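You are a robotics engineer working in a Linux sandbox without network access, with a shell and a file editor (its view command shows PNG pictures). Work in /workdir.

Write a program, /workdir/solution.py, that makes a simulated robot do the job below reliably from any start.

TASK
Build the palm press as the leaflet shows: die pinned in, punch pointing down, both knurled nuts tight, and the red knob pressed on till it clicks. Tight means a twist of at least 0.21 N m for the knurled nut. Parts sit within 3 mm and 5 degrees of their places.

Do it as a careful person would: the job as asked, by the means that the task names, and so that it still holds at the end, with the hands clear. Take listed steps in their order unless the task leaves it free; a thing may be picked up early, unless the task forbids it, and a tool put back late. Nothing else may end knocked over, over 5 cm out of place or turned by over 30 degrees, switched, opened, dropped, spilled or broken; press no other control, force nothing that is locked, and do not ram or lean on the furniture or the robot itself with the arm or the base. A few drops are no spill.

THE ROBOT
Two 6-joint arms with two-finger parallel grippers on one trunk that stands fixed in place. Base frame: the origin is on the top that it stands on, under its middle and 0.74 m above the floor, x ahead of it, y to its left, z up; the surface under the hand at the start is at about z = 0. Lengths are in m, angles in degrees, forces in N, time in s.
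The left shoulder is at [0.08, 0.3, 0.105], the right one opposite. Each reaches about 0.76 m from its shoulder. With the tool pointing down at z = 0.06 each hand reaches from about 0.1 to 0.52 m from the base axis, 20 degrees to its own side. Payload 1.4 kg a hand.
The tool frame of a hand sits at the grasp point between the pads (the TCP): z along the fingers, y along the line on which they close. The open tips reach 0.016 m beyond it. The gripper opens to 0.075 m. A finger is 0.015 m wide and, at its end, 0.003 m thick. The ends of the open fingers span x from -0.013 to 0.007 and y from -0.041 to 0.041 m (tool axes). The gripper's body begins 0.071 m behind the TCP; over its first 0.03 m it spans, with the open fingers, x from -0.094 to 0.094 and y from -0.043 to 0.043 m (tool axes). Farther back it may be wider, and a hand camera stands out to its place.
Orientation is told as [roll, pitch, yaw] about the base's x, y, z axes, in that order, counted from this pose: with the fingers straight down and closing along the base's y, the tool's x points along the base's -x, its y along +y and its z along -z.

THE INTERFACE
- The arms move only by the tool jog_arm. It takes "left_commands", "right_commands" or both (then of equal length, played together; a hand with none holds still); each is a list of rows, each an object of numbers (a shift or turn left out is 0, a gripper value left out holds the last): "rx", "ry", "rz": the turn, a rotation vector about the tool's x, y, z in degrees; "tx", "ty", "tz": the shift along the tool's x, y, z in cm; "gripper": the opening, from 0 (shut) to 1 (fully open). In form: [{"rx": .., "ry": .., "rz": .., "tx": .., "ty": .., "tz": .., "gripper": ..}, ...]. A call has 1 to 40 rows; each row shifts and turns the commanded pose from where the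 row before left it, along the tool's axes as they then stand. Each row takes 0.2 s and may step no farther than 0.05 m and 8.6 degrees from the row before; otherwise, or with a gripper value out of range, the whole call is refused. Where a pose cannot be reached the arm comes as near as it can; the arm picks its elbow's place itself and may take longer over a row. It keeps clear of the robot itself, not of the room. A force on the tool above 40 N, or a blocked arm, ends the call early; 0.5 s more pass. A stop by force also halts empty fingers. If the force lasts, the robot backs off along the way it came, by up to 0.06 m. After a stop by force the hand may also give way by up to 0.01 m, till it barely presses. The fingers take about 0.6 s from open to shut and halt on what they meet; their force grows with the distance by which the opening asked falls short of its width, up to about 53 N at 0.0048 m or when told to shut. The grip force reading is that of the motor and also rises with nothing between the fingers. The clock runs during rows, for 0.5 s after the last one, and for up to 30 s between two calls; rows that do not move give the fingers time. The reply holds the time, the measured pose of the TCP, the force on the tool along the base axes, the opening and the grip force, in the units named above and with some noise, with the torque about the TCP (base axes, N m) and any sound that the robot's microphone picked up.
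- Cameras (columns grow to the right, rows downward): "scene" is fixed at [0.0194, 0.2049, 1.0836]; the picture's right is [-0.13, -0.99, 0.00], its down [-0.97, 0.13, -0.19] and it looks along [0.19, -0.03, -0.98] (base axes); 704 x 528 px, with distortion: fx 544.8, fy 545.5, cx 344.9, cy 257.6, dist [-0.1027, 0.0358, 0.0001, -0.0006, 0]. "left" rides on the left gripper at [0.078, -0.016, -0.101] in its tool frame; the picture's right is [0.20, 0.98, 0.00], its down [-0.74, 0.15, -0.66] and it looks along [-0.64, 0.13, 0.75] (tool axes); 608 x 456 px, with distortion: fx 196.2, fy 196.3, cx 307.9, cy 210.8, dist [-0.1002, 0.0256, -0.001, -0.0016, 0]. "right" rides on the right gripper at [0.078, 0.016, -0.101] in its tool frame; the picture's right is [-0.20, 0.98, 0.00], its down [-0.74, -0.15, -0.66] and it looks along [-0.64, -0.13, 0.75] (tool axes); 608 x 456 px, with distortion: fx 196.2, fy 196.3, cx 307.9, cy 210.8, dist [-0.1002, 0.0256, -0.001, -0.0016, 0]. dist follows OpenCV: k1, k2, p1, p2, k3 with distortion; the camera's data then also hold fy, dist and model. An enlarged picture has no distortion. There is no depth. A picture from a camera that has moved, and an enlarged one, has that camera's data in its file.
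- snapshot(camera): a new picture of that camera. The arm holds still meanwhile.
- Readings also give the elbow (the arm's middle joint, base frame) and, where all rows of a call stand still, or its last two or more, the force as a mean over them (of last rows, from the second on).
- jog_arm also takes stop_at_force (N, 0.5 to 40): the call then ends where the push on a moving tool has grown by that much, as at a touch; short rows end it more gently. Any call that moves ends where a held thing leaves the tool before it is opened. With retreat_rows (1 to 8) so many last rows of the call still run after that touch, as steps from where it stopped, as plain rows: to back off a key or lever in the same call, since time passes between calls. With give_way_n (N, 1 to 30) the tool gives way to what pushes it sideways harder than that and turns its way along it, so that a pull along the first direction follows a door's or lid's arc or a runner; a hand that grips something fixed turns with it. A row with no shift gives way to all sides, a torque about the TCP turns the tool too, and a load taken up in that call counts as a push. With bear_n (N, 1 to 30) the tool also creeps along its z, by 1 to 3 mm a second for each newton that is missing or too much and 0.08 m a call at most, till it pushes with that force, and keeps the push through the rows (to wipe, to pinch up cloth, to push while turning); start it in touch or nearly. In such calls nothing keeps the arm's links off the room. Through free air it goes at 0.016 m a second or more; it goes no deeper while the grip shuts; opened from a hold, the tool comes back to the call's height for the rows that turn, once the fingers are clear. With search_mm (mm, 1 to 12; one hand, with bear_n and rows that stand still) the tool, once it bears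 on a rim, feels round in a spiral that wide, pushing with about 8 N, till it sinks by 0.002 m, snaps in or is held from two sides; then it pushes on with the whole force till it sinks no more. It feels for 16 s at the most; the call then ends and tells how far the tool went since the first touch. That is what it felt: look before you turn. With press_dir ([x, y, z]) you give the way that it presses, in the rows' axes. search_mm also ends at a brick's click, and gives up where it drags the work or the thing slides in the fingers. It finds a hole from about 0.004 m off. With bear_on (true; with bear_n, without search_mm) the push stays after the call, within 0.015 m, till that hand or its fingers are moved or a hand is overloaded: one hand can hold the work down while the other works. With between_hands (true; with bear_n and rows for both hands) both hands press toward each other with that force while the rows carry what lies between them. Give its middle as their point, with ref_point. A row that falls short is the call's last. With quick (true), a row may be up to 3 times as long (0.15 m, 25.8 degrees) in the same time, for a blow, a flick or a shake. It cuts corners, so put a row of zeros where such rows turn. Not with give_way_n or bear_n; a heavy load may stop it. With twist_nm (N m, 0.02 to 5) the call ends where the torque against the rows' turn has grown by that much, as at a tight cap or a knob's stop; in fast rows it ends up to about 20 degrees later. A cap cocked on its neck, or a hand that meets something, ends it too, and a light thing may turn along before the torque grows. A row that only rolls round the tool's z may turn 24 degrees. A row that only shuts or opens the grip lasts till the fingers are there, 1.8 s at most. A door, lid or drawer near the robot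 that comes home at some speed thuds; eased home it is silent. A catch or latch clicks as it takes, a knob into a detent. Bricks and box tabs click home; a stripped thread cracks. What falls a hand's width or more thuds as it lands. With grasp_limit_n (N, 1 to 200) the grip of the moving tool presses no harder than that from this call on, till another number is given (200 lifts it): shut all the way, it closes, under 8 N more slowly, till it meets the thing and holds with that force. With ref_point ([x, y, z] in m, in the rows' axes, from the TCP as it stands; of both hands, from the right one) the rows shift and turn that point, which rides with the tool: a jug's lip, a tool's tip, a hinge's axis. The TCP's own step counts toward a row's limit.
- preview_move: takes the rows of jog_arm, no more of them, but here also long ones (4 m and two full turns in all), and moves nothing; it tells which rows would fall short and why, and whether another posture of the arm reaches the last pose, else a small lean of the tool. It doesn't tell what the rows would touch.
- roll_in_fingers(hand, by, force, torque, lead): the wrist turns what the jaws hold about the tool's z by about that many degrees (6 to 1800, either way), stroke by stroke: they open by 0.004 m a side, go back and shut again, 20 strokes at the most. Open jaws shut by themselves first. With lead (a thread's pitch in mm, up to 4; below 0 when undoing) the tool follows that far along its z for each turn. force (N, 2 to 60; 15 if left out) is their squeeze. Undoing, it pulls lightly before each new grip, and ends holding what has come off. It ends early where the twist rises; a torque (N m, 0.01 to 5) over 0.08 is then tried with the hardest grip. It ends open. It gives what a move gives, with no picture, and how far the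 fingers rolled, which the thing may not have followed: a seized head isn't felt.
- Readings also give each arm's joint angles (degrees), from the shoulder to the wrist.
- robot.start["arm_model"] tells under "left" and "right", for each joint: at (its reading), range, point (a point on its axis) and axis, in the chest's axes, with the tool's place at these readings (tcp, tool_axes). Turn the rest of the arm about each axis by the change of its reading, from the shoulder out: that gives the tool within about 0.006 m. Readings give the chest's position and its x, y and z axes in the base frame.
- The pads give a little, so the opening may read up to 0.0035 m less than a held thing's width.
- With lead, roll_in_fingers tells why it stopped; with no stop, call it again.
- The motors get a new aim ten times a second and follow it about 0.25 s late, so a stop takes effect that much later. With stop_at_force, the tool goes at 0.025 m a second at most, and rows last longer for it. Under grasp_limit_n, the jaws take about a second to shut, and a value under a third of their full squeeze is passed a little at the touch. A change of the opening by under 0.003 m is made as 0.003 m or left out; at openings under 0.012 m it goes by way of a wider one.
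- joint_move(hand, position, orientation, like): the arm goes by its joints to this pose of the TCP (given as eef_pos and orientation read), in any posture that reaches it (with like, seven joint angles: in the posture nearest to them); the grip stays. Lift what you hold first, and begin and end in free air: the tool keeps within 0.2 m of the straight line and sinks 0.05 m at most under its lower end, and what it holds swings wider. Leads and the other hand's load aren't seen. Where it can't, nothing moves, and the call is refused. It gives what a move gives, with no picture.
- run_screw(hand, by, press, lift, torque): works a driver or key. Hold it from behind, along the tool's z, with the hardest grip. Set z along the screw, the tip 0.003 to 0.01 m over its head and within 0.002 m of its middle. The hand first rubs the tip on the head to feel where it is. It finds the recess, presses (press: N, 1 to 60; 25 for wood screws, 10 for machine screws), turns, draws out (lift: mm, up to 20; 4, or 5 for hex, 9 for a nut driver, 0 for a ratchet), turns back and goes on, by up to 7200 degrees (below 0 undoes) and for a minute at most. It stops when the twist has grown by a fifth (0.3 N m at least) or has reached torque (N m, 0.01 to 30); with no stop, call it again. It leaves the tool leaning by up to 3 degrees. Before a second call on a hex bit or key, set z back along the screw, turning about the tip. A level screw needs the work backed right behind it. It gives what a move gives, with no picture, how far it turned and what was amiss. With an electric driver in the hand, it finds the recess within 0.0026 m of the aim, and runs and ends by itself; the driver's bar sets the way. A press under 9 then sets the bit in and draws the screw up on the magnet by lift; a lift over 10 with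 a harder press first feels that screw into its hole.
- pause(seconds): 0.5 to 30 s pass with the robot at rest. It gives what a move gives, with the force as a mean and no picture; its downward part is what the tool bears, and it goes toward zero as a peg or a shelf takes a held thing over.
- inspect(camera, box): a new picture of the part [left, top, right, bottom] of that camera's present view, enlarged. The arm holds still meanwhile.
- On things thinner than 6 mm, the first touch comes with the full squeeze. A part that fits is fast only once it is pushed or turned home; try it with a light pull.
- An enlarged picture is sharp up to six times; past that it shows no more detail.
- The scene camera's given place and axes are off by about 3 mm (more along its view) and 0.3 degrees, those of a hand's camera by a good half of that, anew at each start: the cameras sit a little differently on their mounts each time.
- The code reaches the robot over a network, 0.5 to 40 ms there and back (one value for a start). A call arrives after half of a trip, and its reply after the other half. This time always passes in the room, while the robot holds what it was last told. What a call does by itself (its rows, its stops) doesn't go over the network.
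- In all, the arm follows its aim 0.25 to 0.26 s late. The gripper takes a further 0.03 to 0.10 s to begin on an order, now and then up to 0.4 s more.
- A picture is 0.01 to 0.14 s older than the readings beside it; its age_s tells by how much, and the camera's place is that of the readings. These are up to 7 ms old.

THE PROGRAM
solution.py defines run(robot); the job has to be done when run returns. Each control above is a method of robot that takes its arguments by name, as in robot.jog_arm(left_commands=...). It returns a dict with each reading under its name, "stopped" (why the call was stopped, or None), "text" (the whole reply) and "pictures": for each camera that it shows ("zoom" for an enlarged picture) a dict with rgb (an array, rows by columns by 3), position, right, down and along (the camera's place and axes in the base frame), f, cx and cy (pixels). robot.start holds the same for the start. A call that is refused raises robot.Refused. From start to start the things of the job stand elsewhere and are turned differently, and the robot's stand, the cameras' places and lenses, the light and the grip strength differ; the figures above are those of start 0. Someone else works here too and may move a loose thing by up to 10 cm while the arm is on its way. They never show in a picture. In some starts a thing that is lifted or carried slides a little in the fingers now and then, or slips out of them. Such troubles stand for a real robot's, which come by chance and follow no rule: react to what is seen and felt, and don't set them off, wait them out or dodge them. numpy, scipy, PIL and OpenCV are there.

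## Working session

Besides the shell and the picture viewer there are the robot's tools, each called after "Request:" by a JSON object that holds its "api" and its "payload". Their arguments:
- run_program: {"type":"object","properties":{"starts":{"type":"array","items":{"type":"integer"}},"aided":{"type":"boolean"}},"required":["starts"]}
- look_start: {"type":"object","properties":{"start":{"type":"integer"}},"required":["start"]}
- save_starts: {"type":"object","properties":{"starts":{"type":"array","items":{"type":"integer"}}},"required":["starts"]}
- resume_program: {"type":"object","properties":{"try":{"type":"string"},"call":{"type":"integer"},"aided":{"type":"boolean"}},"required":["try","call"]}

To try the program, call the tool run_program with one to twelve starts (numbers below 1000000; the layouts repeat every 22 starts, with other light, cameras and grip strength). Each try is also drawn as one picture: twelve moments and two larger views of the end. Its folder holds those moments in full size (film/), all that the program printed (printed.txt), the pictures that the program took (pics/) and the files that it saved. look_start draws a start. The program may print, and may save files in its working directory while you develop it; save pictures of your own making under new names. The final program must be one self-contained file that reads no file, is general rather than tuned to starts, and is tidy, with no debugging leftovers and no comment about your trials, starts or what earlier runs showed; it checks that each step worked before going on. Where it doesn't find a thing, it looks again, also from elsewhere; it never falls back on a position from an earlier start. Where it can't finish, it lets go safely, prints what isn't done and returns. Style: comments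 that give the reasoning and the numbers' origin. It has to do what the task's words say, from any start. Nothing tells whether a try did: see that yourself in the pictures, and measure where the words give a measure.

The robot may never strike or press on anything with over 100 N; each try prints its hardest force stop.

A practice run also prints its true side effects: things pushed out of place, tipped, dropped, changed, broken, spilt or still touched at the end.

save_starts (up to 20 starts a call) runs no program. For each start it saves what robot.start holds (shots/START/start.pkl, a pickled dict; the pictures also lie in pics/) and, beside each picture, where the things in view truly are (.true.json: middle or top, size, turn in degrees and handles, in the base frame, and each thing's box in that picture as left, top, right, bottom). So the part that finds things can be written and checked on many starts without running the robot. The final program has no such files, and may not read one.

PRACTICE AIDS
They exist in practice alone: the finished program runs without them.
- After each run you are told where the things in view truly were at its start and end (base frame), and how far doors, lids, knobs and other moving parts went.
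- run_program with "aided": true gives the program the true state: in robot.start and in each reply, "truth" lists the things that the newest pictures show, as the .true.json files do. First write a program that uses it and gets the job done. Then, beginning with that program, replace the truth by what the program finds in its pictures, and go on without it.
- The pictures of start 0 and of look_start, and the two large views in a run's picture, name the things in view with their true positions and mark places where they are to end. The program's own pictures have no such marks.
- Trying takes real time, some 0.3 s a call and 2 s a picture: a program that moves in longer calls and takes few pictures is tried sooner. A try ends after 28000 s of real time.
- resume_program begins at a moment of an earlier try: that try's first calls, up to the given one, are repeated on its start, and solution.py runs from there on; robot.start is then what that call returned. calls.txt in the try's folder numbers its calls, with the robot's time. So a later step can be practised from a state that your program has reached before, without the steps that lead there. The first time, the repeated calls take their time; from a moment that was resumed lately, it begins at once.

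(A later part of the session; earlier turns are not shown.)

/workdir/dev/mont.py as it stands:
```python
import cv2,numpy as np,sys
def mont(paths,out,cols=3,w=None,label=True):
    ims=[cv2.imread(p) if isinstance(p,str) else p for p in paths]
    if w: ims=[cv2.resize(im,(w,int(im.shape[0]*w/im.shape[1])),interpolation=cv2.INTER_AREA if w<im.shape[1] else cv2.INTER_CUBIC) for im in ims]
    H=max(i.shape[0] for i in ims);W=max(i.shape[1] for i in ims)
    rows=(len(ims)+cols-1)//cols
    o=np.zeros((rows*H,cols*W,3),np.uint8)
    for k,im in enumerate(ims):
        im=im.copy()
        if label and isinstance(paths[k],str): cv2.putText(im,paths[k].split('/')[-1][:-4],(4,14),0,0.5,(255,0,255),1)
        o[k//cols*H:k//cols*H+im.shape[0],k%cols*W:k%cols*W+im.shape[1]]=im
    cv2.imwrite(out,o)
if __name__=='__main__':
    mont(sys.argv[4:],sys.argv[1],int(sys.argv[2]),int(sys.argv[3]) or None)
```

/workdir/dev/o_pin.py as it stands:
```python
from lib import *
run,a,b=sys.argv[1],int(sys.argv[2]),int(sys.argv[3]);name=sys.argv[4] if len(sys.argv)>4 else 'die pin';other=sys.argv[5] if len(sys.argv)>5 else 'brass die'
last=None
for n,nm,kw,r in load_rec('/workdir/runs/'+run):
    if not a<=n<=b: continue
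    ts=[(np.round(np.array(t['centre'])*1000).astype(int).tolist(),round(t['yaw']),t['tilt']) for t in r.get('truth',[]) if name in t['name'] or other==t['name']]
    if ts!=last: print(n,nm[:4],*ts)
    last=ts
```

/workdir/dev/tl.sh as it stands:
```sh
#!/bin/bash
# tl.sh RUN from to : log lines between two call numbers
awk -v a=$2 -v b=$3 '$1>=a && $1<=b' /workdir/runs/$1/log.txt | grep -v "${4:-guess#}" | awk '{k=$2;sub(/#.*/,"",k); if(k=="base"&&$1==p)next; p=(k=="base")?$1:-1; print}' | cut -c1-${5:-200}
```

```bash
cd /workdir/dev; grep -n "TROUBLE\|=====\|state" ../runs/037_start124/log.txt | cut -d: -f2- | cut -c1-190; python3 o_pin.py 037_start124 0 1420 "press base" xx | awk '{k=$3$4$5$6; if(k!=p && NF>2) print; if(NF>2)p=k}'
```

```text
106 state  x=(0,)
106 =====plan die merit=496.08 at=[242.58 321.44   9.73] lean=0 how=('left', 0, 10, 117, 10, -1, 0) release=0.00
156 state  x=(1,)
156 =====plan die pin merit=0.00 at=[ 111.64 -239.56   17.51] lean=0 how=None release=0.00
156 =====relay die pin merit=51.75 at=[ 111.64 -239.56   17.51] lean=0 how=('right', 0, -30, -15, -30, -45, 0) release=0.00
159 TROUBLE  why=the right arm stopped: out of reach
163 =====plan die pin merit=0.00 at=[ 111.64 -239.56   17.51] lean=0 how=None release=0.00
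163 =====relay die pin merit=5.18 at=[ 111.64 -239.56   17.51] lean=0 how=('right', 0, -30, -15, -30, -45, 0) release=0.00
183 =====plan die pin merit=652.60 at=[139.49 -59.51  17.5 ] lean=0 how=('left', 0, 20, -75, 20, -61, 0) release=0.00
236 state  x=(2,)
236 =====plan collar merit=787.47 at=[410.76 107.53   9.95] lean=0 how=('left', 0, 20, -30, 20, -46, 0) release=41.4mm
278 state  x=(3,)
278 =====plan collar merit=760.10 at=[172.28 157.18   9.93] lean=0 how=('right', 0, 20, 75, 20, 44, 0) release=41.4mm
291 TROUBLE  why=the right arm stopped: stopped in row 10 (right hand): the held thing left the tool; the commanded pose is now the measured one
295 =====plan collar merit=758.36 at=[275.24 170.27  10.1 ] lean=0 how=('right', 0, 20, 60, 20, 44, 0) release=41.4mm
297 TROUBLE  why=from close by it is a spring that leans 0 degrees
306 =====plan collar merit=245.61 at=[211.81 135.32  10.63] lean=90 how=('right', 0, 47, 28, -43, 164, 180) release=11.8mm
345 TROUBLE  why=the collar is held up 80 mm over its place
384 state  x=(4,)
384 =====plan spring merit=853.23 at=[279.19 165.6   20.89] lean=0 how=('left', 0, 20, -30, 20, -46, 0) release=17.4mm
397 TROUBLE  why=the press is not where it was seen
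449 state  x=(5,)
449 =====plan spring merit=763.42 at=[314.8  218.46  20.34] lean=0 how=('right', 0, 40, 30, 40, 44, 0) release=5.8mm
520 state  x=(6,)
520 =====plan ram plate merit=0.00 at=[361.45 296.07  11.46] lean=58 how=None release=0.00
520 TROUBLE  why=no grip brings the ram plate to its place
525 =====plan ram plate merit=40.17 at=[357.06 293.38  16.13] lean=90 how=('left', 3, 47, 2, -43, 179, 0) release=0.00
525 =====relay ram plate merit=606.83 at=[357.06 293.38  16.13] lean=90 how=('left', 1, 20, 92, 20, 32, 90) release=0.00
535 TROUBLE  why=the left arm stopped: stopped in row 10 (left hand): the held thing left the tool; the commanded pose is now the measured one
552 =====plan ram plate merit=40.37 at=[360.26 292.78  16.02] lean=90 how=('left', 3, 47, 2, -43, 179, 0) release=0.00
552 =====relay ram plate merit=659.07 at=[360.26 292.78  16.02] lean=90 how=('left', 3, 47, 2, -43, 122, 0) release=0.00
575 =====plan ram plate merit=799.87 at=[321.38 398.52  19.  ] lean=1 how=('left', 0, 20, 33, 20, -91, 0) release=0.00
624 state  x=(7,)
624 =====plan spacer merit=770.04 at=[ 284.28 -374.22   14.04] lean=0 how=('right', 0, 20, -15, 20, 59, 0) release=5.6mm
673 TROUBLE  why=the press is not where it was seen
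673 =====plan spacer merit=163.80 at=[296.17  80.67 112.  ] lean=0 how=('left', 0, 20, -91, 20, -46, 0) release=5.6mm
714 state  x=(8,)
714 =====plan spacer merit=852.05 at=[ 351.75 -331.93   13.96] lean=0 how=('right', 0, 20, 0, 20, 44, 0) release=5.6mm
780 state  x=(9,)
780 =====plan crosshead merit=758.28 at=[ 435.39 -101.08    5.95] lean=0 how=('right', 0, 20, 88, 20, 89, 0) release=0.00
908 TROUBLE  why=the crosshead does not go in
921 TROUBLE  why=the press is not where it was seen
925 TROUBLE  why=the right arm stopped: stopped in row 22 (right hand): the held thing left the tool; the commanded pose is now the measured one
931 =====plan crosshead merit=772.43 at=[ 356.78 -228.37    6.52] lean=0 how=('right', 0, 20, -13, 20, 89, 0) release=0.00
1047 TROUBLE  why=the crosshead does not go in
1080 TROUBLE  why=the press is not where it was seen
1097 =====plan crosshead merit=752.77 at=[ 319.53 -400.1     8.15] lean=0 how=('right', 0, 20, -90, 20, 89, 0) release=0.00
1216 TROUBLE  why=the crosshead does not go in
1231 TROUBLE  why=the press is not where it was seen
1249 =====plan crosshead merit=752.01 at=[ 312.64 -400.23    6.68] lean=0 how=('right', 0, 20, -92, 20, 89, 0) release=0.00
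1355 TROUBLE  why=the crosshead does not go in
1395 TROUBLE  why=the right hand is held 5 mm off its aim
1402 TROUBLE  why=the right hand is held 6 mm off its aim
4 jog_ ([285, 30, 74], -90, 0)
347 jog_ ([283, 29, 74], -92, 0)
```

```bash
cd /workdir/dev; ./tl.sh 037_start124 306 400 "guess#" 200;  python3 o_pin.py 037_start124 325 385 "press base" "brass collar" | cut -c1-200
```

```text
306 lookout  side=left q=[  60.    8.   72.   84.   90. -104.] gain=143 of=439 lack=[]
306 =====plan collar merit=245.61 at=[211.81 135.32  10.63] lean=90 how=('right', 0, 47, 28, -43, 164, 180) release=11.8mm
309 lying#123 collar merit=0.86 ag=0.80 moved=[-0.06  1.49  0.63 -0.16  0.29  1.16] at=[211.66 136.99  11.21]
311 lying#125 collar merit=0.81 ag=0.82 moved=[ 0.96 -0.53 -0.07  0.   -0.   -0.12] at=[212.62 136.45  11.13]
320 shut  gap=20.9mm force=53.10 aim=[-0.02  0.22 -0.18 -0.02 -0.02  0.11] pulled=[-0.11 -1.82 -1.52 -0.29 -0.03 -0.09]
321 held#126 collar ag=0.83 moved=[ 0.09  0.23 -0.43  0.18 -0.31  0.2 ] grip=[-1.06  0.19 10.92]
322 seating  merit=602.33 release=11.8mm
324 held#127 collar ag=0.70 moved=[ 0.58  0.34 -2.68 -0.97 -1.77  0.  ] grip=[-2.3  -0.2  13.44]
327 base#128 press base ag=0.57 moved=[-1.33 -0.67 -1.23  0.21  0.23  0.15]
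329 lower  aim=128.0mm off=[ 0.05 -1.65  0.47 -0.15 -0.09 -0.09] force=[0.1, 3.6, 1.1] push=0.4mm
330 held#131 collar ag=0.85 moved=[-0.42 -0.07  0.7  -1.06 -6.11 -0.01] grip=[-1.27 -0.14 13.33]
332 base#132 press base ag=0.80 moved=[-0.56  0.06 -0.42 -0.12 -0.15  0.13]
335 start  off=[ 0.25 -0.01  0.02  0.04  0.02 -0.06]
336 lower  aim=122.5mm off=[-0.99 -0.5  -0.66 -0.35  0.15  0.06] force=[1.3, 3.3, 0.3] push=-0.0mm
337 lower  aim=118.0mm off=[ 0.12 -0.66 -0.15 -0.19  0.1  -0.13] force=[0.5, 3.3, 0.3] push=0.2mm
338 lower  aim=107.0mm off=[-1.24  0.54  0.01 -0.04  0.05  0.28] force=[0.5, -0.9, 1.4] push=-0.1mm
339 lower  aim=103.0mm off=[-0.25 -0.14  0.72  0.21 -0.04 -0.15] force=[0.4, -0.7, 0.6] push=-0.0mm
340 lower  aim=99.7mm off=[ 0.15 -0.16  2.29  0.29 -0.07 -0.19] force=[-0.3, 0.7, 2.0] push=1.9mm
341 lower  aim=98.0mm off=[ 0.32  0.8   0.59  0.13 -0.75  0.19] force=[0.3, -0.9, 2.4] push=1.1mm
342 lower  aim=97.0mm off=[ 1.3  -0.1   0.38 -0.57 -0.51  0.08] force=[-1.1, -4.6, -2.6] push=1.3mm
343 lower  aim=82.4mm off=[ 0.98  0.22  5.85  0.01 -0.61 -0.03] force=[0.1, 3.3, 4.7] push=6.2mm
344 lower  aim=73.2mm off=[ 0.56  0.19 10.06  0.2  -1.84  0.21] force=[-2.5, 1.5, 6.5] push=15.9mm
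345 lower  aim=68.3mm off=[ 0.2   0.3  12.1   0.53 -2.16  0.31] force=[-5.8, 2.6, 11.9] push=27.6mm
345 TROUBLE  why=the collar is held up 80 mm over its place
348 seating  merit=753.86 release=5.9mm
351 held#134 collar ag=0.83 moved=[-0.12 -0.24 -1.22 -1.18  1.   -0.03] grip=[-2.16 -0.61 14.19]
353 base#135 press base ag=0.80 moved=[ 2.45  0.08 -1.02  0.02 -0.12  1.7 ]
356 lower  aim=128.0mm off=[ 0.5   0.03  1.01  0.02 -0.14 -0.17] force=[4.1, 2.1, 2.1] push=0.1mm
357 held#137 collar ag=0.81 moved=[ 0.    0.   -0.11 -0.03 -0.06  0.  ] grip=[-2.24 -0.6  14.27]
359 base#138 press base ag=0.76 moved=[ 0.25 -0.01 -0.38  0.05  0.1  -0.03]
362 start  off=[-0.18 -0.41  0.06 -0.09 -0.07 -0.03]
363 lower  aim=122.6mm off=[ 1.25  0.24  1.21  0.2  -0.17 -0.02] force=[1.5, 0.8, 1.6] push=0.5mm
364 lower  aim=119.8mm off=[-1.15 -0.18  0.23 -0.16  0.25  0.11] force=[2.5, 0.9, 0.2] push=1.0mm
365 lower  aim=118.0mm off=[ 1.03 -0.43 -0.66 -0.18 -0.13 -0.23] force=[2.4, 0.6, 0.9] push=0.7mm
366 lower  aim=107.0mm off=[ 0.02  0.98  0.    0.06 -0.35  0.13] force=[0.8, -0.5, 1.3] push=0.5mm
367 lower  aim=103.0mm off=[ 0.13 -0.61  0.58 -0.08  0.11 -0.11] force=[-0.1, -0.2, 1.2] push=1.1mm
368 lower  aim=99.6mm off=[-1.35  0.35  0.29  0.09  0.21  0.08] force=[1.2, -0.8, 0.6] push=0.5mm
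369 lower  aim=97.0mm off=[-0.54 -0.24  2.48  0.04  0.1   0.03] force=[1.5, 0.1, 3.0] push=2.4mm
370 lower  aim=97.0mm off=[-0.62  0.17 -0.11  0.21  0.19  0.02] force=[0.3, -0.3, 1.5] push=1.8mm
371 lower  aim=81.9mm off=[-1.18  0.67  0.1   0.13  0.33  0.04] force=[0.5, 0.1, 2.1] push=1.8mm
372 lower  aim=67.0mm off=[-0.04 -0.06  2.5   0.17  0.07 -0.04] force=[0.7, 1.1, 2.7] push=4.3mm
373 lower  aim=54.5mm off=[-0.97  0.87  2.51  0.48 -0.47  0.07] force=[-0.4, -1.3, 3.5] push=6.8mm
374 lower  aim=42.0mm off=[ 0.18 -0.21 -1.    0.02  0.54  0.03] force=[-0.5, 0.8, 1.5] push=5.7mm
375 lower  aim=26.0mm off=[ 0.07  0.19 -1.54  0.13  0.14  0.12] force=[-0.7, 0.2, 2.8] push=4.3mm
376 lower  aim=9.5mm off=[-0.05  0.37  2.83  0.36 -0.27 -0.05] force=[0.3, -0.7, 3.1] push=6.8mm
377 lower  aim=5.9mm off=[-0.82  0.69  0.2   0.28 -0.13  0.18] force=[-0.5, -0.9, 3.2] push=7.0mm
377 down  by=6.1mm
383 base#140 press base ag=0.72 moved=[ 0.66  0.75 -0.26 -0.06  0.01  0.1 ]
384 after#143 collar ag=0.73 off=[ 0.   -0.07 -0.71 -0.16  0.24  0.  ] shown=0.70
384 state  x=(4,)
384 =====plan spring merit=853.23 at=[279.19 165.6   20.89] lean=0 how=('left', 0, 20, -30, 20, -46, 0) release=17.4mm
387 lying#144 spring merit=0.91 ag=0.59 moved=[-2.91  0.81 -0.08 -0.33 -0.27 -0.08] at=[276.19 166.53  20.81]
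392 shut  gap=19.6mm force=53.00 aim=[0.14 0.5  0.12 0.05 0.07 0.08] pulled=[-0.31 -0.38 -1.12  0.16 -0.1  -0.23]
393 seating  merit=856.37 release=23.2mm
397 base#146 press base ag=0.38 moved=[-3.03  4.85 -0.2  -0.41 -1.29 -0.18]
397 TROUBLE  why=the press is not where it was seen
400 seating  merit=856.37 release=23.2mm
325 insp ([300, -3, 168], -105, 1) ([297, 88, 34], -173, 0) ([285, 30, 74], -90, 0)
328 jog_ ([296, -26, 172], -105, 1) ([297, 88, 34], -173, 0) ([285, 30, 74], -90, 0)
329 jog_ ([296, -30, 165], -105, 2) ([297, 88, 34], -173, 0) ([285, 30, 74], -90, 0)
333 jog_ ([296, -29, 164], -106, 8) ([297, 88, 34], -173, 0) ([285, 30, 74], -90, 0)
334 jog_ ([296, -27, 164], -105, 8) ([297, 88, 34], -173, 0) ([285, 30, 74], -90, 0)
335 jog_ ([296, -28, 163], -106, 8) ([297, 88, 34], -173, 0) ([285, 30, 74], -90, 0)
336 jog_ ([296, -29, 158], -106, 8) ([297, 88, 34], -173, 0) ([285, 30, 74], -90, 0)
337 jog_ ([296, -29, 154], -106, 8) ([297, 88, 34], -173, 0) ([285, 30, 74], -90, 0)
338 jog_ ([296, -28, 144], -106, 8) ([297, 88, 34], -173, 0) ([285, 30, 74], -90, 0)
339 jog_ ([296, -28, 140], -106, 8) ([297, 88, 34], -173, 0) ([285, 30, 74], -90, 0)
340 jog_ ([296, -28, 139], -106, 8) ([297, 88, 34], -173, 0) ([285, 30, 74], -90, 0)
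341 jog_ ([298, -29, 136], -106, 7) ([297, 88, 34], -173, 0) ([285, 30, 74], -90, 0)
342 jog_ ([298, -28, 134], -106, 7) ([297, 88, 34], -173, 0) ([285, 30, 74], -90, 0)
343 jog_ ([297, -28, 126], -106, 7) ([297, 88, 34], -173, 0) ([285, 30, 74], -90, 0)
344 jog_ ([297, -28, 122], -105, 6) ([297, 88, 34], -173, 0) ([285, 30, 74], -90, 0)
345 jog_ ([297, -28, 120], -105, 5) ([297, 88, 34], -173, 0) ([285, 30, 74], -90, 0)
346 join ([297, -28, 119], -105, 5) ([297, 88, 34], -173, 0) ([285, 30, 74], -90, 0)
347 jog_ ([296, -28, 169], -105, 4) ([297, 87, 34], -174, 0) ([283, 29, 74], -92, 0)
348 join ([296, -28, 168], -105, 4) ([297, 87, 34], -174, 0) ([283, 29, 74], -92, 0)
349 jog_ ([296, -32, 172], 30, 5) ([297, 87, 34], -174, 0) ([283, 29, 74], -92, 0)
354 jog_ ([293, -31, 169], 28, 4) ([297, 87, 34], -174, 0) ([283, 29, 74], -92, 0)
355 jog_ ([294, -29, 173], 28, 3) ([297, 87, 34], -174, 0) ([283, 29, 74], -92, 0)
356 jog_ ([295, -29, 166], 28, 4) ([297, 87, 34], -174, 0) ([283, 29, 74], -92, 0)
360 jog_ ([294, -30, 164], 28, 4) ([297, 87, 34], -174, 0) ([283, 29, 74], -92, 0)
363 jog_ ([296, -29, 162], 28, 4) ([297, 87, 34], -174, 0) ([283, 29, 74], -92, 0)
364 jog_ ([294, -30, 158], 28, 4) ([297, 87, 34], -174, 0) ([283, 29, 74], -92, 0)
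365 jog_ ([295, -30, 155], 28, 4) ([297, 87, 34], -174, 0) ([283, 29, 74], -92, 0)
366 jog_ ([295, -29, 145], 28, 4) ([297, 87, 34], -174, 0) ([283, 29, 74], -92, 0)
367 jog_ ([294, -30, 142], 28, 4) ([297, 87, 34], -174, 0) ([283, 29, 74], -92, 0)
368 jog_ ([294, -30, 138], 28, 4) ([297, 87, 34], -174, 0) ([283, 29, 74], -92, 0)
370 jog_ ([293, -29, 135], 28, 3) ([297, 87, 34], -174, 0) ([283, 29, 74], -92, 0)
371 jog_ ([293, -29, 120], 28, 3) ([297, 87, 34], -174, 0) ([283, 29, 74], -92, 0)
372 jog_ ([293, -29, 108], 28, 4) ([297, 87, 34], -174, 0) ([283, 29, 74], -92, 0)
373 jog_ ([293, -29, 95], 28, 4) ([297, 87, 34], -174, 0) ([283, 29, 74], -92, 0)
374 jog_ ([293, -29, 79], 28, 3) ([297, 87, 34], -174, 0) ([283, 29, 74], -92, 0)
375 jog_ ([293, -29, 63], 28, 3) ([297, 87, 34], -174, 0) ([283, 29, 74], -92, 0)
376 jog_ ([293, -29, 51], 28, 4) ([297, 87, 34], -174, 0) ([283, 29, 74], -92, 0)
377 jog_ ([293, -29, 45], 28, 4) ([297, 87, 34], -174, 0) ([283, 29, 74], -92, 0)
379 jog_ ([293, -29, 34], 28, 0) ([297, 87, 34], -174, 0) ([283, 29, 74], -92, 0)
385 jog_ ([293, -29, 34], 28, 0) ([297, 87, 34], -174, 0)
```

```bash
cd /workdir/dev; R=../runs/037_start124/n; python3 mont.py /workdir/view/a.png 3 600 $R/126_* $R/127_* $R/131_* $R/134_* $R/137_* $R/146_*; cat src/60_survey.py | sed -n 30,113p; grep -n "def withdraw" -A32 src/50_table.py
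```

```text
        table, [picture], starts, spread(20, 20, 5, 5) if loose else spread(5, 5, 1.5, 1.5),
        (20, 14, 10, 8, 5, 4, 3, 2) if loose else (10, 6, 4, 3, 2))
    if agreement > 0.55:
        arm.error.learn(arm.q, camera, covariance)
    return agreement > 0.55


def views_of_base(table, arm):
    """Postures that differ in every joint and from which the hand's camera sees the base."""
    toward = np.arctan2(*(table.base.T[:3, 3] - ARM_BASE[arm.side])[1::-1])
    # Heading (from the line to the base), tilt, the tool's distance from the base, its height.
    for heading, tilt, back, height in ((0, 25, 60, 230), (-45, 30, 40, 240), (-85, 15, 0, 220),
                                        (-20, 45, 100, 220), (20, 20, 130, 210), (50, 35, 40, 230),
                                        (90, 15, 30, 215), (10, 25, -10, 215)):
        heading = toward + heading * DEG
        at = table.base.T[:3, 3] + rz(heading) @ [-back * MM, 0, height * MM]
        # The wrist bends only so far: lean the hand outward till the arm reaches the pose.
        poses = [nudged(hand(at, heading, tilt * DEG), np.r_[0, 0, 0, rz(toward) @ [0, -lean * DEG, 0]])
                 for lean in range(0, 40, 5)]
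        q = arm.error.joints(poses)
        q = q[joint_room(q) > 4 * DEG][:1]
        if len(q) and table.clearance(arm, q, FULL_GAP, table.standing())[0] > 25 * MM:
            yield q[0]


def calibrate(table, arm):
    learnt = 0
    for q in views_of_base(table, arm):
        table.travel(arm, q)
        learnt += learn_from_base(table, arm, loose=learnt < 3)
    if learnt < 4:
        raise Trouble(f"the {arm.side} hand's camera does not make out the press base")


def find_base(table, camera):
    """Look for the base with this camera; a hand first goes high up in front of the mast."""
    for arm in table.arms:
        table.park(arm)
        arm.error.forget()
    table.things, table.base = [], None
    if camera in table.arms:
        table.travel(camera, np.r_[60 * DEG, LIFTED, 50 * DEG])
    survey(table, camera, [BASE])
    if not table.things:
        raise Trouble("the press base is not in view")
    T, view = table.best(BASE)[0].T, camera.view()
    if view.rough:
        # The base stands level, so its seeming lean is the camera's own.
        T = pose(at=view.eye) @ pose(tipping(T[:3, 2]).T) @ pose(at=-view.eye) @ T
    table.base = Thing(BASE, shift(*T[:2, 3]) @ spin(yaw_of(T)))
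    table.things = [table.base]


def square_up(table):
    """Move the world so that the feet of the arms learnt so far stand where they are said to.

    The arms know better than the first view where on the table the base is, and how it is turned.
    """
    learnt = [arm.error for arm in table.arms if arm.error.sightings]
    seen, said = np.array([error.foot for error in learnt]), np.array([ARM_BASE[error.side] for error in learnt])
    move = shift(*said.mean(0)[:2]) @ spin(np.arctan2(*(seen[0] - seen[-1])[:2])) @ shift(*-seen.mean(0)[:2])
    table.base.T = move @ table.base.T
    for error in learnt:
        error.move_world(move)


def set_up(table):
    """Find the base, learn both arms' errors from it, and look the table over."""
    for camera in (table.scene, *table.arms):
        try:
            find_base(table, camera)
            for arm in table.arms:
                calibrate(table, arm)
                square_up(table)
            pictures = []
            for arm in table.arms[::-1]:
                table.travel(arm, np.r_[35 * DEG, LIFTED, 0])
                pictures.append(arm.snapshot())
            find_leaflet(table, pictures)
            table.things += [Thing(wall, shift(*table.base.T[:2, 3])) for wall in WALLS]
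            return look_over(table, [*PARTS, BLOCK, REST])
        except Trouble as trouble:
            last = trouble
    raise last
153:    def withdraw(self, arm):
154-        """Go up till the hand and its load are 15 mm clear, or as far as the arm gets.
155-
156-        The way is straight up; where the robot bars that, it slants away from the nearer arm's foot.
157-        """
158-        away = from_foot(arm.pose[:3, 3])
159-        for slant in (0, 0.4, 1):
160-            way = UP + slant * away / norm(away)
161-            path = arm.joints([pose(at=height * way) @ arm.pose for height in np.arange(8, 170, 8) * MM])
162-            path = path[np.cumprod(joint_room(path) > 0.5 * DEG) > 0]
163-            if not len(path):
164-                return
165-            room = self.clearance(arm, path, arm.opening, self.standing(), arm.load)
166-            enough = room >= min(15 * MM, room.max())
167-            with contextlib.suppress(Barred):
168-                return arm.follow(path[:enough.argmax() + 1], free=False)
169-        raise Trouble(f"the {arm.side} hand does not get clear")
170-
171-
172-def rows_through(side, stops):
173-    """Joint angles along straight pieces between stops: 25 mm or 7 degrees a row, eased at the ends."""
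174-    fine = np.vstack([np.linspace(a, b, 20) for a, b in zip(stops, stops[1:])])
175-    T = forward(side, fine)[0]
176-    moves = np.linalg.norm(np.diff(T[:, :3, 3], axis=0), axis=1) / (25 * MM)
177-    turns = np.linalg.norm(turn_of(T[1:, :3, :3] @ T[:-1, :3, :3].transpose(0, 2, 1)), axis=1) / (7 * DEG)
178-    gone = np.r_[0, np.cumsum(np.maximum(moves, turns) + 1e-9)]
179-    n = int(gone[-1]) + 3
180-    pace = np.cumsum(np.minimum(np.minimum(np.arange(n) + 1, n - np.arange(n)) / 2.5, 1))
181-    return np.column_stack([np.interp(pace / pace[-1] * gone[-1], gone, joint) for joint in fine.T])
```

View /workdir/view/a.png

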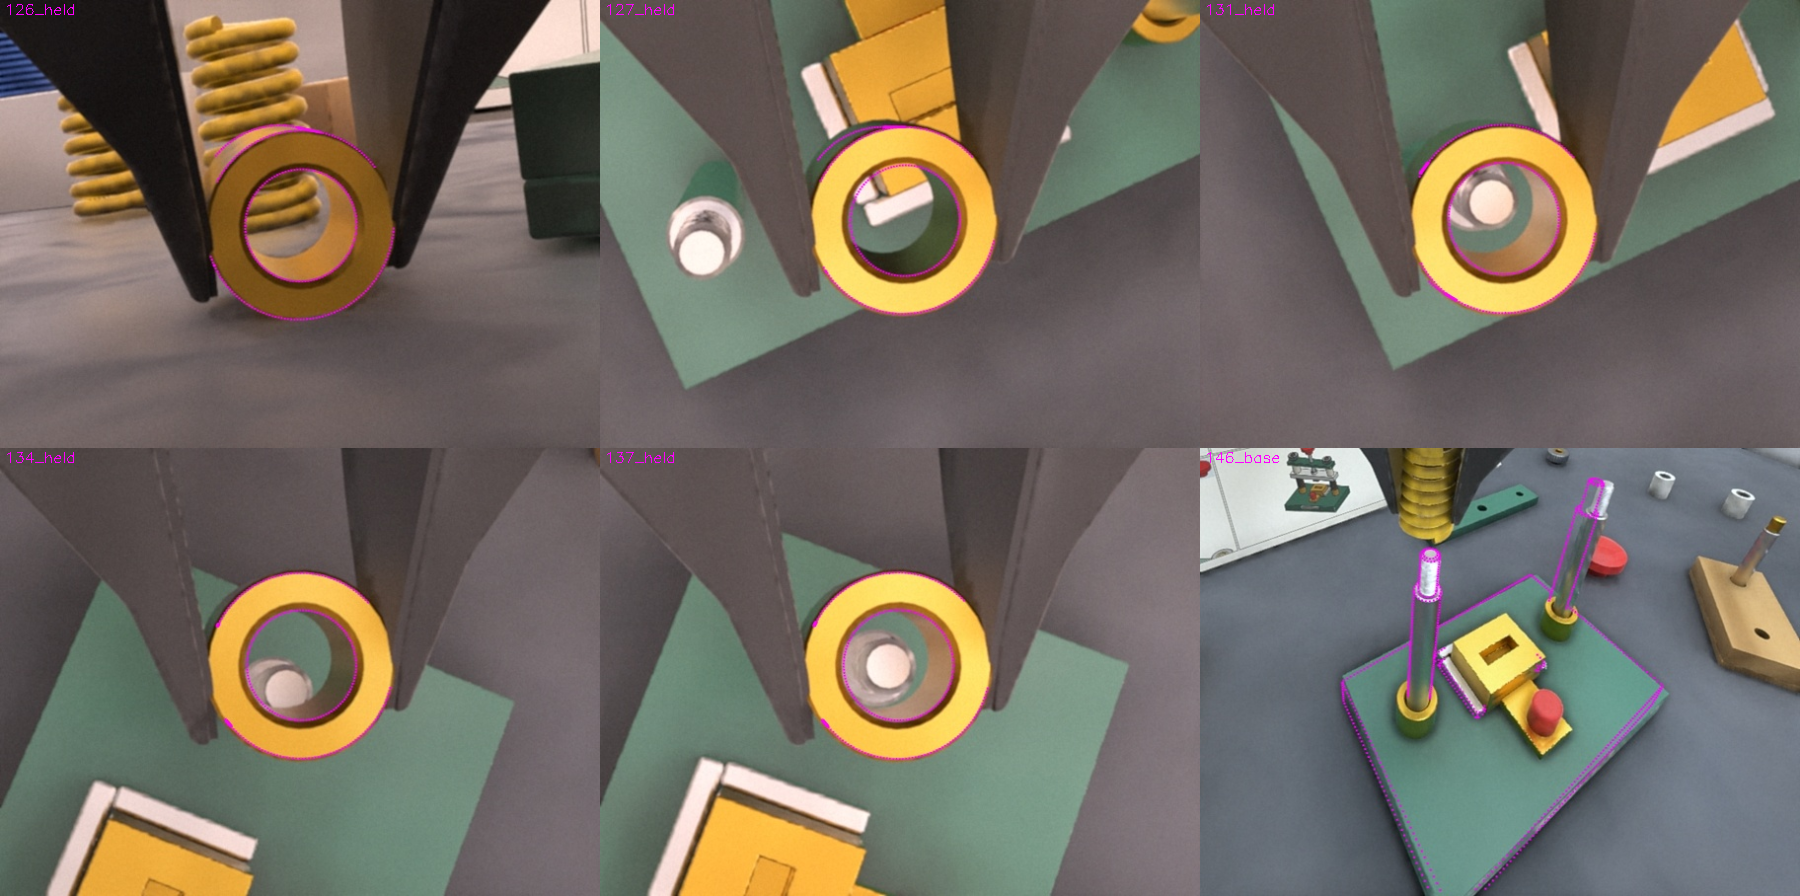

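```bash
cd /workdir/dev; grep -n "state" ../runs/037_start129/log.txt | tail -2; ./tl.sh 037_start129 815 1060 "guess#\|lookout" 170 | awk '!/ lower /||(c++%1==0)' | head -120
```

```text
410:666 state  x=(11,)
461:776 state  x=(12,)
815 base#232 press base ag=0.84 moved=[-0.11  0.29 -0.75  0.1  -0.13 -0.16]
817 lower  aim=46.0mm off=[ 0.77  0.23 -2.29 -0.48  0.17 -0.06] force=[3.5, 1.5, 2.5] push=-1.4mm
818 held#233 push rod ag=0.56 moved=[-2.56 -1.46 -0.26 -1.36  1.33 -0.01] grip=[ 7.17  0.52 20.52]
819 base#234 press base ag=0.87 moved=[-0.13 -0.05 -0.01 -0.01  0.03 -0.01]
820 hole#235 crosshead ag=0.56 off=[0.09 0.23] moved=[ 0.09  0.23 -0.15  0.01  0.02  0.56]
829 start  off=[-0.75  0.01 -0.37 -0.06  0.09  0.12]
830 lower  aim=40.1mm off=[-0.28 -0.67 -1.88 -0.2   0.47 -0.05] force=[1.2, 0.6, 1.5] push=-2.1mm
831 lower  aim=36.0mm off=[-0.64 -0.25 -0.8  -0.23  0.34 -0.08] force=[2.3, 1.2, 2.6] push=-3.4mm
832 lower  aim=20.2mm off=[-0.95  0.3   0.25 -0.03 -0.12  0.08] force=[3.2, 1.8, 2.2] push=-2.9mm
833 lower  aim=12.0mm off=[-0.01  0.16  7.03  0.75 -0.93 -0.02] force=[0.8, 1.0, 6.6] push=-0.6mm
834 lower  aim=12.0mm off=[ 0.08  0.41  6.73  0.81 -1.01 -0.02] force=[-2.5, -0.8, 7.1] push=5.1mm
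835 held#236 push rod ag=0.63 moved=[ 0.33 -0.44  0.09 -0.52 -0.12 -0.01] grip=[ 6.97  0.34 20.51]
836 base#237 press base ag=0.83 moved=[-0.32 -0.12  0.32 -0.01  0.03  0.04]
839 TROUBLE  why=the right hand is held 5 mm off its aim
842 seating  merit=844.56 release=0.00
846 TROUBLE  why=the right hand is held 8 mm off its aim
849 seating  merit=868.11 release=0.00
853 TROUBLE  why=the right hand is held 6 mm off its aim
856 seating  merit=868.11 release=0.00
862 lower  aim=7.0mm off=[ 1.2   2.29  1.65  0.45 -0.3  -0.24] force=[1.8, 1.5, 5.4] push=1.4mm
863 lower  aim=5.6mm off=[ 2.25  2.79  1.82  0.65 -0.42 -0.19] force=[1.7, 0.2, 4.4] push=2.5mm
864 lower  aim=4.5mm off=[ 3.25  3.07  1.7   0.81 -0.67 -0.18] force=[3.4, 2.9, 6.2] push=5.2mm
865 lower  aim=3.2mm off=[ 2.56  2.93  2.6   0.7  -0.51 -0.09] force=[0.7, -0.9, 4.5] push=7.2mm
868 =====plan push rod merit=922.95 at=[242.18  82.41  42.5 ] lean=1 how=('right', 0, 20, 61, 19, 32, 0) release=0.00
870 lying#238 push rod merit=131.3mm ag=84.9mm moved=[ 0.52 -0.16  0.   -0.02 -0.03 -0.02] at=[242.68  82.26  42.5 ]
870 TROUBLE  why=from close by it is a push rod that leans 90 degrees
870 =====plan push rod merit=485.76 at=[230.9   73.35   4.6 ] lean=90 how=('left', 0, 0, 27, 90, -28, 0) release=0.00
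873 lying#240 push rod merit=0.68 ag=0.71 moved=[ 0.48 -2.43 -1.54 -0.12  0.24  0.07] at=[231.36  70.96   2.85]
875 lying#242 push rod merit=0.69 ag=0.69 moved=[ 0.08 -0.55  0.53 -0.04  0.09  0.05] at=[231.42  70.45   3.31]
879 shut  gap=8.9mm force=39.10 aim=[-0.02  0.39 -0.52  0.01  0.07  0.17] pulled=[-0.27 -0.86  0.16 -0.03 -0.13 -0.11]
880 held#243 push rod ag=0.77 moved=[-0.48 -0.22  0.84  0.09 -0.19 -0.11] grip=[17.57 -0.06 12.53]
881 seating  merit=540.56 release=0.00
883 held#244 push rod ag=0.79 moved=[-1.83  0.28  0.16 -0.07  1.18  0.01] grip=[17.42 -0.22 11.53]
884 base#245 press base ag=0.68 moved=[ 0.07  0.18  0.65  0.17 -0.08  0.02]
886 lower  aim=46.0mm off=[-0.44  0.58  0.44  0.09  0.21 -0.09] force=[-0.2, 1.7, 1.5] push=0.0mm
887 held#246 push rod ag=0.75 moved=[-0.66  0.22 -0.12  0.13  0.35  0.  ] grip=[17.54 -0.3  11.12]
888 base#247 press base ag=0.45 moved=[-0.01 -0.01  0.89 -0.02 -0.1  -0.  ]
889 hole#248 crosshead ag=0.62 off=[-3.24  0.23] moved=[-3.26  0.19  0.15 -0.19  0.08 -0.27]
892 start  off=[-0.2   0.28 -0.42 -0.02  0.1  -0.1 ]
893 lower  aim=40.1mm off=[-0.18  0.48  3.21 -0.42 -0.   -0.01] force=[1.0, 0.8, 2.1] push=1.6mm
894 lower  aim=39.3mm off=[ 0.19 -2.03  3.64 -1.01 -0.15  0.08] force=[0.9, 0.7, 2.0] push=2.4mm
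895 lower  aim=38.9mm off=[ 1.53 -1.58  3.43 -1.01 -0.17  0.18] force=[-0.2, -1.8, 1.0] push=5.0mm
896 lower  aim=40.8mm off=[ 0.18 -1.57  2.02 -0.61 -0.14  0.09] force=[0.8, -0.1, -0.8] push=4.3mm
897 lower  aim=41.4mm off=[ 0.49 -0.83  1.65 -0.42 -0.11 -0.01] force=[0.0, -2.7, -1.3] push=5.6mm
899 held#249 push rod ag=0.85 moved=[-0.07 -0.17 -0.78 -0.11  0.19  0.  ] grip=[18.32 -0.36 11.21]
900 base#250 press base ag=0.94 moved=[-0.    0.02  0.26 -0.02 -0.03  0.  ]
901 hole#251 crosshead ag=0.37 off=[-2.46  0.34] moved=[-2.49  0.32  0.07 -0.05  0.13 -0.34]
910 start  off=[-0.04  0.03 -1.02  0.05  0.19  0.  ]
911 lower  aim=39.4mm off=[ 0.2  -0.84  4.94 -0.34 -0.1  -0.01] force=[-0.9, 0.1, 1.2] push=1.6mm
912 lower  aim=40.4mm off=[ 0.26 -0.83  1.91 -0.63 -0.29 -0.01] force=[0.1, -0.2, 2.3] push=2.2mm
913 lower  aim=38.3mm off=[ 0.31 -1.44  3.06 -0.84 -0.15 -0.11] force=[-1.1, -0.7, 1.9] push=4.9mm
914 lower  aim=39.9mm off=[-0.96 -1.41  1.31 -0.44 -0.09 -0.21] force=[0.0, -1.3, -2.4] push=3.5mm
915 lower  aim=39.7mm off=[-0.01 -0.92  1.17 -0.25 -0.04 -0.1 ] force=[0.3, -1.4, -2.1] push=3.9mm
917 held#252 push rod ag=0.88 moved=[-0.39  0.02 -0.17 -0.03  0.22  0.  ] grip=[18.49 -0.44 10.98]
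918 base#253 press base ag=0.82 moved=[ 0.01  0.01 -0.25  0.02  0.03  0.  ]
919 hole#254 crosshead ag=0.38 off=[-0.78 -0.16] moved=[-0.78 -0.17  0.26 -0.04  0.   -0.44]
921 start  off=[-0.03  0.18 -0.1   0.04  0.07  0.1 ]
922 lower  aim=40.4mm off=[ 0.32 -0.79  3.62 -0.54 -0.11 -0.01] force=[0.1, -0.2, 1.4] push=0.6mm
923 lower  aim=40.0mm off=[-1.34 -0.93  1.34 -0.44 -0.04 -0.21] force=[-0.3, 1.3, 2.7] push=2.1mm
924 lower  aim=37.3mm off=[ 0.37 -1.13  4.03 -0.62 -0.27 -0.02] force=[-0.3, 0.8, 2.9] push=4.5mm
925 lower  aim=39.9mm off=[ 0.23 -1.34  1.79 -0.95 -0.05  0.08] force=[-0.1, -1.5, -1.0] push=3.3mm
926 lower  aim=40.2mm off=[-0.07 -1.17  1.2  -0.55  0.03 -0.01] force=[-1.6, 0.0, -2.0] push=4.4mm
929 felt  off=[ 6.36 -9.25  1.02 -5.95 -2.62  2.38] text=None
929 TROUBLE  why=the push rod has slid off
932 seating  merit=543.14 release=0.00
935 held#255 push rod ag=0.76 moved=[0.19 1.9  0.2  1.73 0.15 0.  ] grip=[18.31  0.26 10.97]
936 base#256 press base ag=0.53 moved=[ 0.1   0.06 -0.04 -0.19 -0.01  0.03]
939 lower  aim=46.0mm off=[-1.22  0.74 -0.05  0.37  0.13 -0.21] force=[-0.2, -0.7, 1.2] push=-0.9mm
940 held#257 push rod ag=0.87 moved=[-1.03  0.31  0.83  0.46  1.54  0.01] grip=[17.51  0.28 11.1 ]
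941 base#258 press base ag=0.85 moved=[-0.01  0.03 -0.14  0.02  0.02  0.  ]
942 hole#259 crosshead ag=0.37 off=[-0.59 -0.38] moved=[-0.25 -0.49  0.   -0.5  -1.65 -0.1 ]
948 start  off=[-0.07  0.16  0.53 -0.05 -0.01 -0.01]
949 lower  aim=41.0mm off=[ 0.22 -0.18  4.5  -0.55 -0.09 -0.02] force=[0.4, -0.1, 1.3] push=0.5mm
950 lower  aim=41.5mm off=[-0.28  0.23  0.16 -0.36 -0.04 -0.02] force=[0.6, -0.3, 2.0] push=2.1mm
951 lower  aim=37.7mm off=[ 0.06 -0.3   3.72 -0.55 -0.09 -0.12] force=[-0.3, 0.9, 1.7] push=5.4mm
953 held#260 push rod ag=0.95 moved=[ 0.02  0.01 -0.02  0.04  0.03  0.  ] grip=[17.53  0.28 11.15]
954 base#261 press base ag=0.31 moved=[ 0.01  0.01 -0.15  0.01  0.02  0.  ]
955 hole#262 crosshead ag=0.59 off=[-2.54  0.43] moved=[-2.63  0.37 -0.82 -0.31  0.43 -1.34]
964 start  off=[ 0.06  0.72 -1.75  0.2   0.03 -0.01]
965 lower  aim=38.7mm off=[-0.58 -1.08  2.7  -0.19 -0.06 -0.02] force=[0.3, 0.0, 1.9] push=2.2mm
966 lower  aim=37.4mm off=[ 0.47 -2.39  3.85 -0.99 -0.18 -0.03] force=[0.4, -1.6, 2.7] push=4.6mm
967 lower  aim=39.8mm off=[ 0.72 -1.87  2.03 -0.98 -0.22  0.07] force=[-0.4, -5.0, -1.0] push=7.2mm
968 lower  aim=40.3mm off=[ 0.17  0.14  1.42 -0.29 -0.07 -0.02] force=[0.1, -0.4, -3.0] push=5.3mm
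970 held#263 push rod ag=0.95 moved=[ 0.01 -0.02 -0.02 -0.01 -0.05 -0.  ] grip=[17.55  0.26 11.13]
971 base#264 press base ag=0.87 moved=[ 0.04 -0.02 -0.34  0.02  0.04 -0.  ]
972 hole#265 crosshead ag=0.27 off=[-0.84 -0.25] moved=[-0.85 -0.21 -0.14  0.23  0.06  2.48]
979 start  off=[ 0.2  -0.26  0.24 -0.08 -0.06  0.09]
980 lower  aim=40.8mm off=[-0.41 -0.23  2.43 -0.38 -0.11 -0.12] force=[-0.1, -1.2, 2.0] push=0.8mm
981 lower  aim=39.2mm off=[-0.62  0.08  2.4  -0.23  0.1  -0.12] force=[0.5, 0.0, 1.8] push=3.4mm
982 lower  aim=37.6mm off=[-0.26 -1.5   3.27 -0.81 -0.06 -0.03] force=[-0.3, 0.5, 2.0] push=6.5mm
983 lower  aim=39.4mm off=[ 0.25 -1.37  2.33 -0.77 -0.18 -0.03] force=[-0.1, -1.1, -3.7] push=2.7mm
984 lower  aim=37.7mm off=[-0.59 -1.59  3.43 -0.57 -0.16 -0.22] force=[-0.4, 0.4, 0.1] push=3.6mm
985 lower  aim=39.6mm off=[ 0.21 -0.35  1.7  -0.12 -0.24 -0.01] force=[0.8, 0.4, -1.9] push=4.6mm
988 felt  off=[18.84 -9.75 -1.16 -8.07 -2.63 -0.37] text=None
988 TROUBLE  why=the push rod has slid off
991 seating  merit=542.59 release=0.00
996 lower  aim=5.1mm off=[ 0.08 -0.38  1.9  -0.28 -0.22  0.11] force=[0.5, -1.8, 2.9] push=1.0mm
997 lower  aim=4.0mm off=[-0.08  0.21  0.28 -0.09  0.02  0.03] force=[-1.0, 0.3, 2.7] push=1.6mm
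998 lower  aim=1.3mm off=[-0.19 -0.16  1.53  0.04  0.08 -0.06] force=[0.7, 0.2, 3.1] push=2.6mm
999 lower  aim=-0.2mm off=[ 0.11 -0.53  0.15 -0.02 -0.11 -0.06] force=[-0.4, -1.0, 3.8] push=2.9mm
1000 lower  aim=-3.0mm off=[ 0.4  -0.25  0.1  -0.12 -0.07  0.03] force=[0.6, -0.5, 4.5] push=3.1mm
1001 lower  aim=-5.9mm off=[-0.04 -0.55  2.89 -0.12 -0.07 -0.07] force=[2.3, -2.2, 8.0] push=6.1mm
1010 =====plan push rod merit=567.84 at=[237.51  81.66   4.86] lean=90 how=('right', 0, -10, -23, 80, 32, 0) release=0.00
1013 lying#270 push rod merit=0.73 ag=0.82 moved=[-1.91 -3.95  0.7  -0.02 -0.05  0.07] at=[235.63  77.75   5.6 ]
1015 lying#272 push rod merit=0.67 ag=0.74 moved=[ 0.08 -0.73 -0.07  0.02  0.06 -0.25] at=[235.63  76.85   5.49]
1026 shut  gap=8.4mm force=45.80 aim=[-0.57  0.33 -0.3  -0.01  0.17 -0.01] pulled=[ 1.42  2.62  2.7   0.49 -0.38  0.03]
1027 held#273 push rod ag=0.78 moved=[ 0.2  -0.66 -0.43 -0.27 -0.62  0.55] grip=[11.36 -0.12 19.19]
1028 seating  merit=663.30 release=0.00
1031 held#274 push rod ag=0.80 moved=[-1.97 -0.8  -1.18 -0.4   1.23  0.02] grip=[12.75 -0.01 18.27]
1032 base#275 press base ag=0.00 moved=[-0.  0.  0. -0.  0. -0.]
1032 TROUBLE  why=the press is not where it was seen
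1035 seating  merit=663.97 release=0.00
1038 held#276 push rod ag=0.82 moved=[-0.63 -0.18 -0.01  0.11  0.03 -0.  ] grip=[12.87  0.08 17.62]
1039 base#277 press base ag=0.00 moved=[-0.  0.  0.  0.  0. -0.]
1039 TROUBLE  why=the press is not where it was seen
1042 seating  merit=664.09 release=0.00
1045 lower  aim=6.3mm off=[-0.03 -1.63 -2.52 -0.22  0.19 -0.14] force=[-0.3, 2.7, 0.1] push=-0.4mm
1046 lower  aim=0.8mm off=[-0.75 -0.49  2.31 -0.04 -0.11  0.03] force=[0.8, 7.8, 4.0] push=0.8mm
1047 lower  aim=0.1mm off=[-0.19 -0.87  2.71 -0.04 -0.11 -0.07] force=[0.2, 6.1, 4.8] push=3.2mm
1050 STOP  why=Traceback (most recent call last):
```

```bash
cd /workdir/dev; ./tl.sh 037_start129 776 815 "guess#\|lookout" 170;  python3 o_pin.py 037_start129 800 868 "push rod" "ram plate" | cut -c1-200; R=../runs/037_start129/n; python3 mont.py /workdir/view/a.png 4 470 $R/23[01356]_* $R/24[68]_* $R/25[14]_* $R/265_* $R/275_* $R/264_*
```

```text
776 after#220 knurled nut ag=0.64 off=[-0.64 -0.2   0.2  -0.55 -0.06 -0.  ] shown=0.95
776 state  x=(12,)
776 =====plan push rod merit=921.53 at=[ 336.27 -343.46   42.64] lean=0 how=('right', 0, 20, -15, 20, 32, 0) release=0.00
778 lying#221 push rod merit=0.62 ag=0.77 moved=[-3.41 -0.03  4.76 -0.21  0.42  0.04] at=[ 333.17 -343.32   47.39]
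780 lying#222 push rod merit=0.61 ag=0.83 moved=[-1.73  1.27  1.02  0.01  0.15 -0.03] at=[ 331.55 -342.06   48.42]
784 shut  gap=8.9mm force=25.80 aim=[ 0.57  0.03  0.01 -0.07 -0.15  0.12] pulled=[-0.6   0.19 -1.4   0.02  0.1  -0.1 ]
785 held#223 push rod ag=0.58 moved=[-0.29  0.6   0.36  0.33  0.15 -0.  ] grip=[ 5.59  0.3  20.5 ]
786 seating  merit=866.52 release=0.00
788 held#224 push rod ag=0.66 moved=[ 0.57  0.07  0.48 -0.45  0.36  0.  ] grip=[ 4.55  0.2  20.38]
789 base#225 press base ag=0.86 moved=[-0.29  0.3  -0.56  0.08 -0.01 -0.06]
791 lower  aim=46.0mm off=[-0.15 -0.63 -0.62 -0.2   0.34 -0.01] force=[2.8, 2.3, 2.7] push=-1.2mm
792 held#226 push rod ag=0.63 moved=[ 0.23  0.12 -0.07  0.04 -0.08  0.  ] grip=[ 4.39  0.18 20.51]
793 base#227 press base ag=0.82 moved=[ 0.02 -0.06 -0.06 -0.02 -0.02 -0.02]
794 hole#228 crosshead ag=0.56 off=[0.31 0.17] moved=[ 0.3   0.17 -0.18  0.01  0.05  0.59]
799 start  off=[ 0.22 -0.12 -0.03 -0.13  0.17 -0.13]
800 lower  aim=40.5mm off=[-0.17  0.46  1.32  0.12 -0.02  0.01] force=[2.2, 1.8, 2.6] push=0.7mm
801 lower  aim=37.8mm off=[ 0.42 -0.44 -0.5   0.07  0.06 -0.09] force=[2.0, 2.2, 2.8] push=0.2mm
802 lower  aim=22.3mm off=[ 0.47 -0.3   2.09  0.29 -0.27 -0.08] force=[2.1, 2.4, 1.1] push=2.0mm
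803 lower  aim=12.0mm off=[-0.33  0.56  8.09  0.69 -0.83  0.13] force=[2.7, 1.8, 8.2] push=5.6mm
804 lower  aim=12.0mm off=[ 2.26  0.96  7.86  1.04 -1.32 -0.16] force=[-0.3, 1.2, 11.2] push=13.1mm
805 held#229 push rod ag=0.63 moved=[ 0.53 -1.18 -0.38 -1.72 -1.12 -0.06] grip=[ 4.73  0.42 20.81]
806 base#230 press base ag=0.84 moved=[-0.19  0.28  0.33  0.1  -0.01  0.06]
809 TROUBLE  why=the right hand is held 5 mm off its aim
812 seating  merit=821.88 release=0.00
814 held#231 push rod ag=0.60 moved=[-0.86 -0.42 -0.3   0.38  0.46 -0.  ] grip=[ 5.59  0.08 20.79]
815 base#232 press base ag=0.84 moved=[-0.11  0.29 -0.75  0.1  -0.13 -0.16]
800 jog_ ([298, -120, 87], 90, 0) ([298, -119, 162], -48, 1)
801 jog_ ([298, -120, 87], 90, 0) ([298, -119, 157], -48, 1)
802 jog_ ([298, -120, 87], 90, 0) ([298, -120, 144], -48, 1)
803 jog_ ([298, -120, 87], 90, 0) ([297, -120, 140], -48, 2)
804 jog_ ([298, -120, 87], 90, 0) ([298, -119, 140], -48, 0)
807 jog_ ([298, -120, 87], 90, 0) ([298, -120, 140], -48, 1)
811 jog_ ([298, -120, 87], 90, 0) ([298, -120, 177], -48, 1)
813 jog_ ([298, -120, 87], 90, 0) ([299, -120, 171], -48, 2)
816 jog_ ([298, -120, 87], 90, 0) ([298, -120, 174], -48, 2)
817 jog_ ([298, -120, 87], 90, 0) ([298, -120, 164], -48, 2)
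821 jog_ ([298, -120, 87], 90, 0) ([298, -119, 164], -48, 1)
823 jog_ ([298, -120, 87], 90, 0) ([299, -119, 165], -48, 1)
830 jog_ ([298, -120, 87], 90, 0) ([299, -119, 159], -48, 1)
831 jog_ ([298, -120, 87], 90, 0) ([299, -119, 156], -48, 1)
832 jog_ ([298, -120, 87], 90, 0) ([298, -119, 141], -48, 1)
833 jog_ ([298, -119, 87], 90, 0) ([298, -119, 140], -48, 1)
839 jog_ ([298, -119, 87], 90, 0) ([298, -119, 140], -47, 1)
841 jog_ ([298, -119, 87], 90, 0) ([299, -119, 177], -48, 1)
843 jog_ ([298, -119, 87], 90, 0) ([245, 75, 66], -47, 3)
844 jog_ ([298, -119, 87], 90, 0) ([248, 75, 43], -48, 2)
845 jog_ ([298, -119, 87], 90, 0) ([251, 77, 43], -47, 7)
846 jog_ ([298, -119, 87], 90, 0) ([251, 77, 42], -47, 7)
847 join ([298, -119, 87], 90, 0) ([251, 77, 43], -47, 7)
848 jog_ ([298, -119, 87], 90, 0) ([250, 74, 46], -47, 8)
850 jog_ ([298, -119, 87], 90, 0) ([245, 65, 57], -48, 11)
851 jog_ ([298, -119, 87], 90, 0) ([249, 66, 41], -47, 20)
852 jog_ ([298, -119, 87], 90, 0) ([250, 67, 41], -47, 20)
853 jog_ ([298, -119, 87], 90, 0) ([250, 67, 41], -47, 21)
855 jog_ ([298, -119, 87], 90, 0) ([248, 64, 41], -47, 21)
857 jog_ ([298, -119, 87], 90, 0) ([240, 63, 60], -48, 24)
858 jog_ ([298, -119, 87], 90, 0) ([241, 63, 39], -48, 29)
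859 jog_ ([298, -119, 87], 90, 0) ([243, 65, 37], -48, 34)
860 jog_ ([298, -119, 87], 90, 0) ([237, 67, 37], -48, 34)
861 jog_ ([298, -119, 87], 90, 0) ([237, 67, 37], -48, 35)
862 jog_ ([298, -119, 87], 90, 0) ([238, 67, 36], -48, 36)
863 jog_ ([298, -119, 87], 90, 0) ([238, 67, 36], -49, 38)
864 jog_ ([298, -119, 87], 90, 0) ([239, 67, 35], -50, 40)
865 jog_ ([298, -119, 87], 90, 0) ([238, 67, 35], -50, 40)
867 jog_ ([298, -119, 87], 90, 0) ([236, 66, 5], -64, 90)
```

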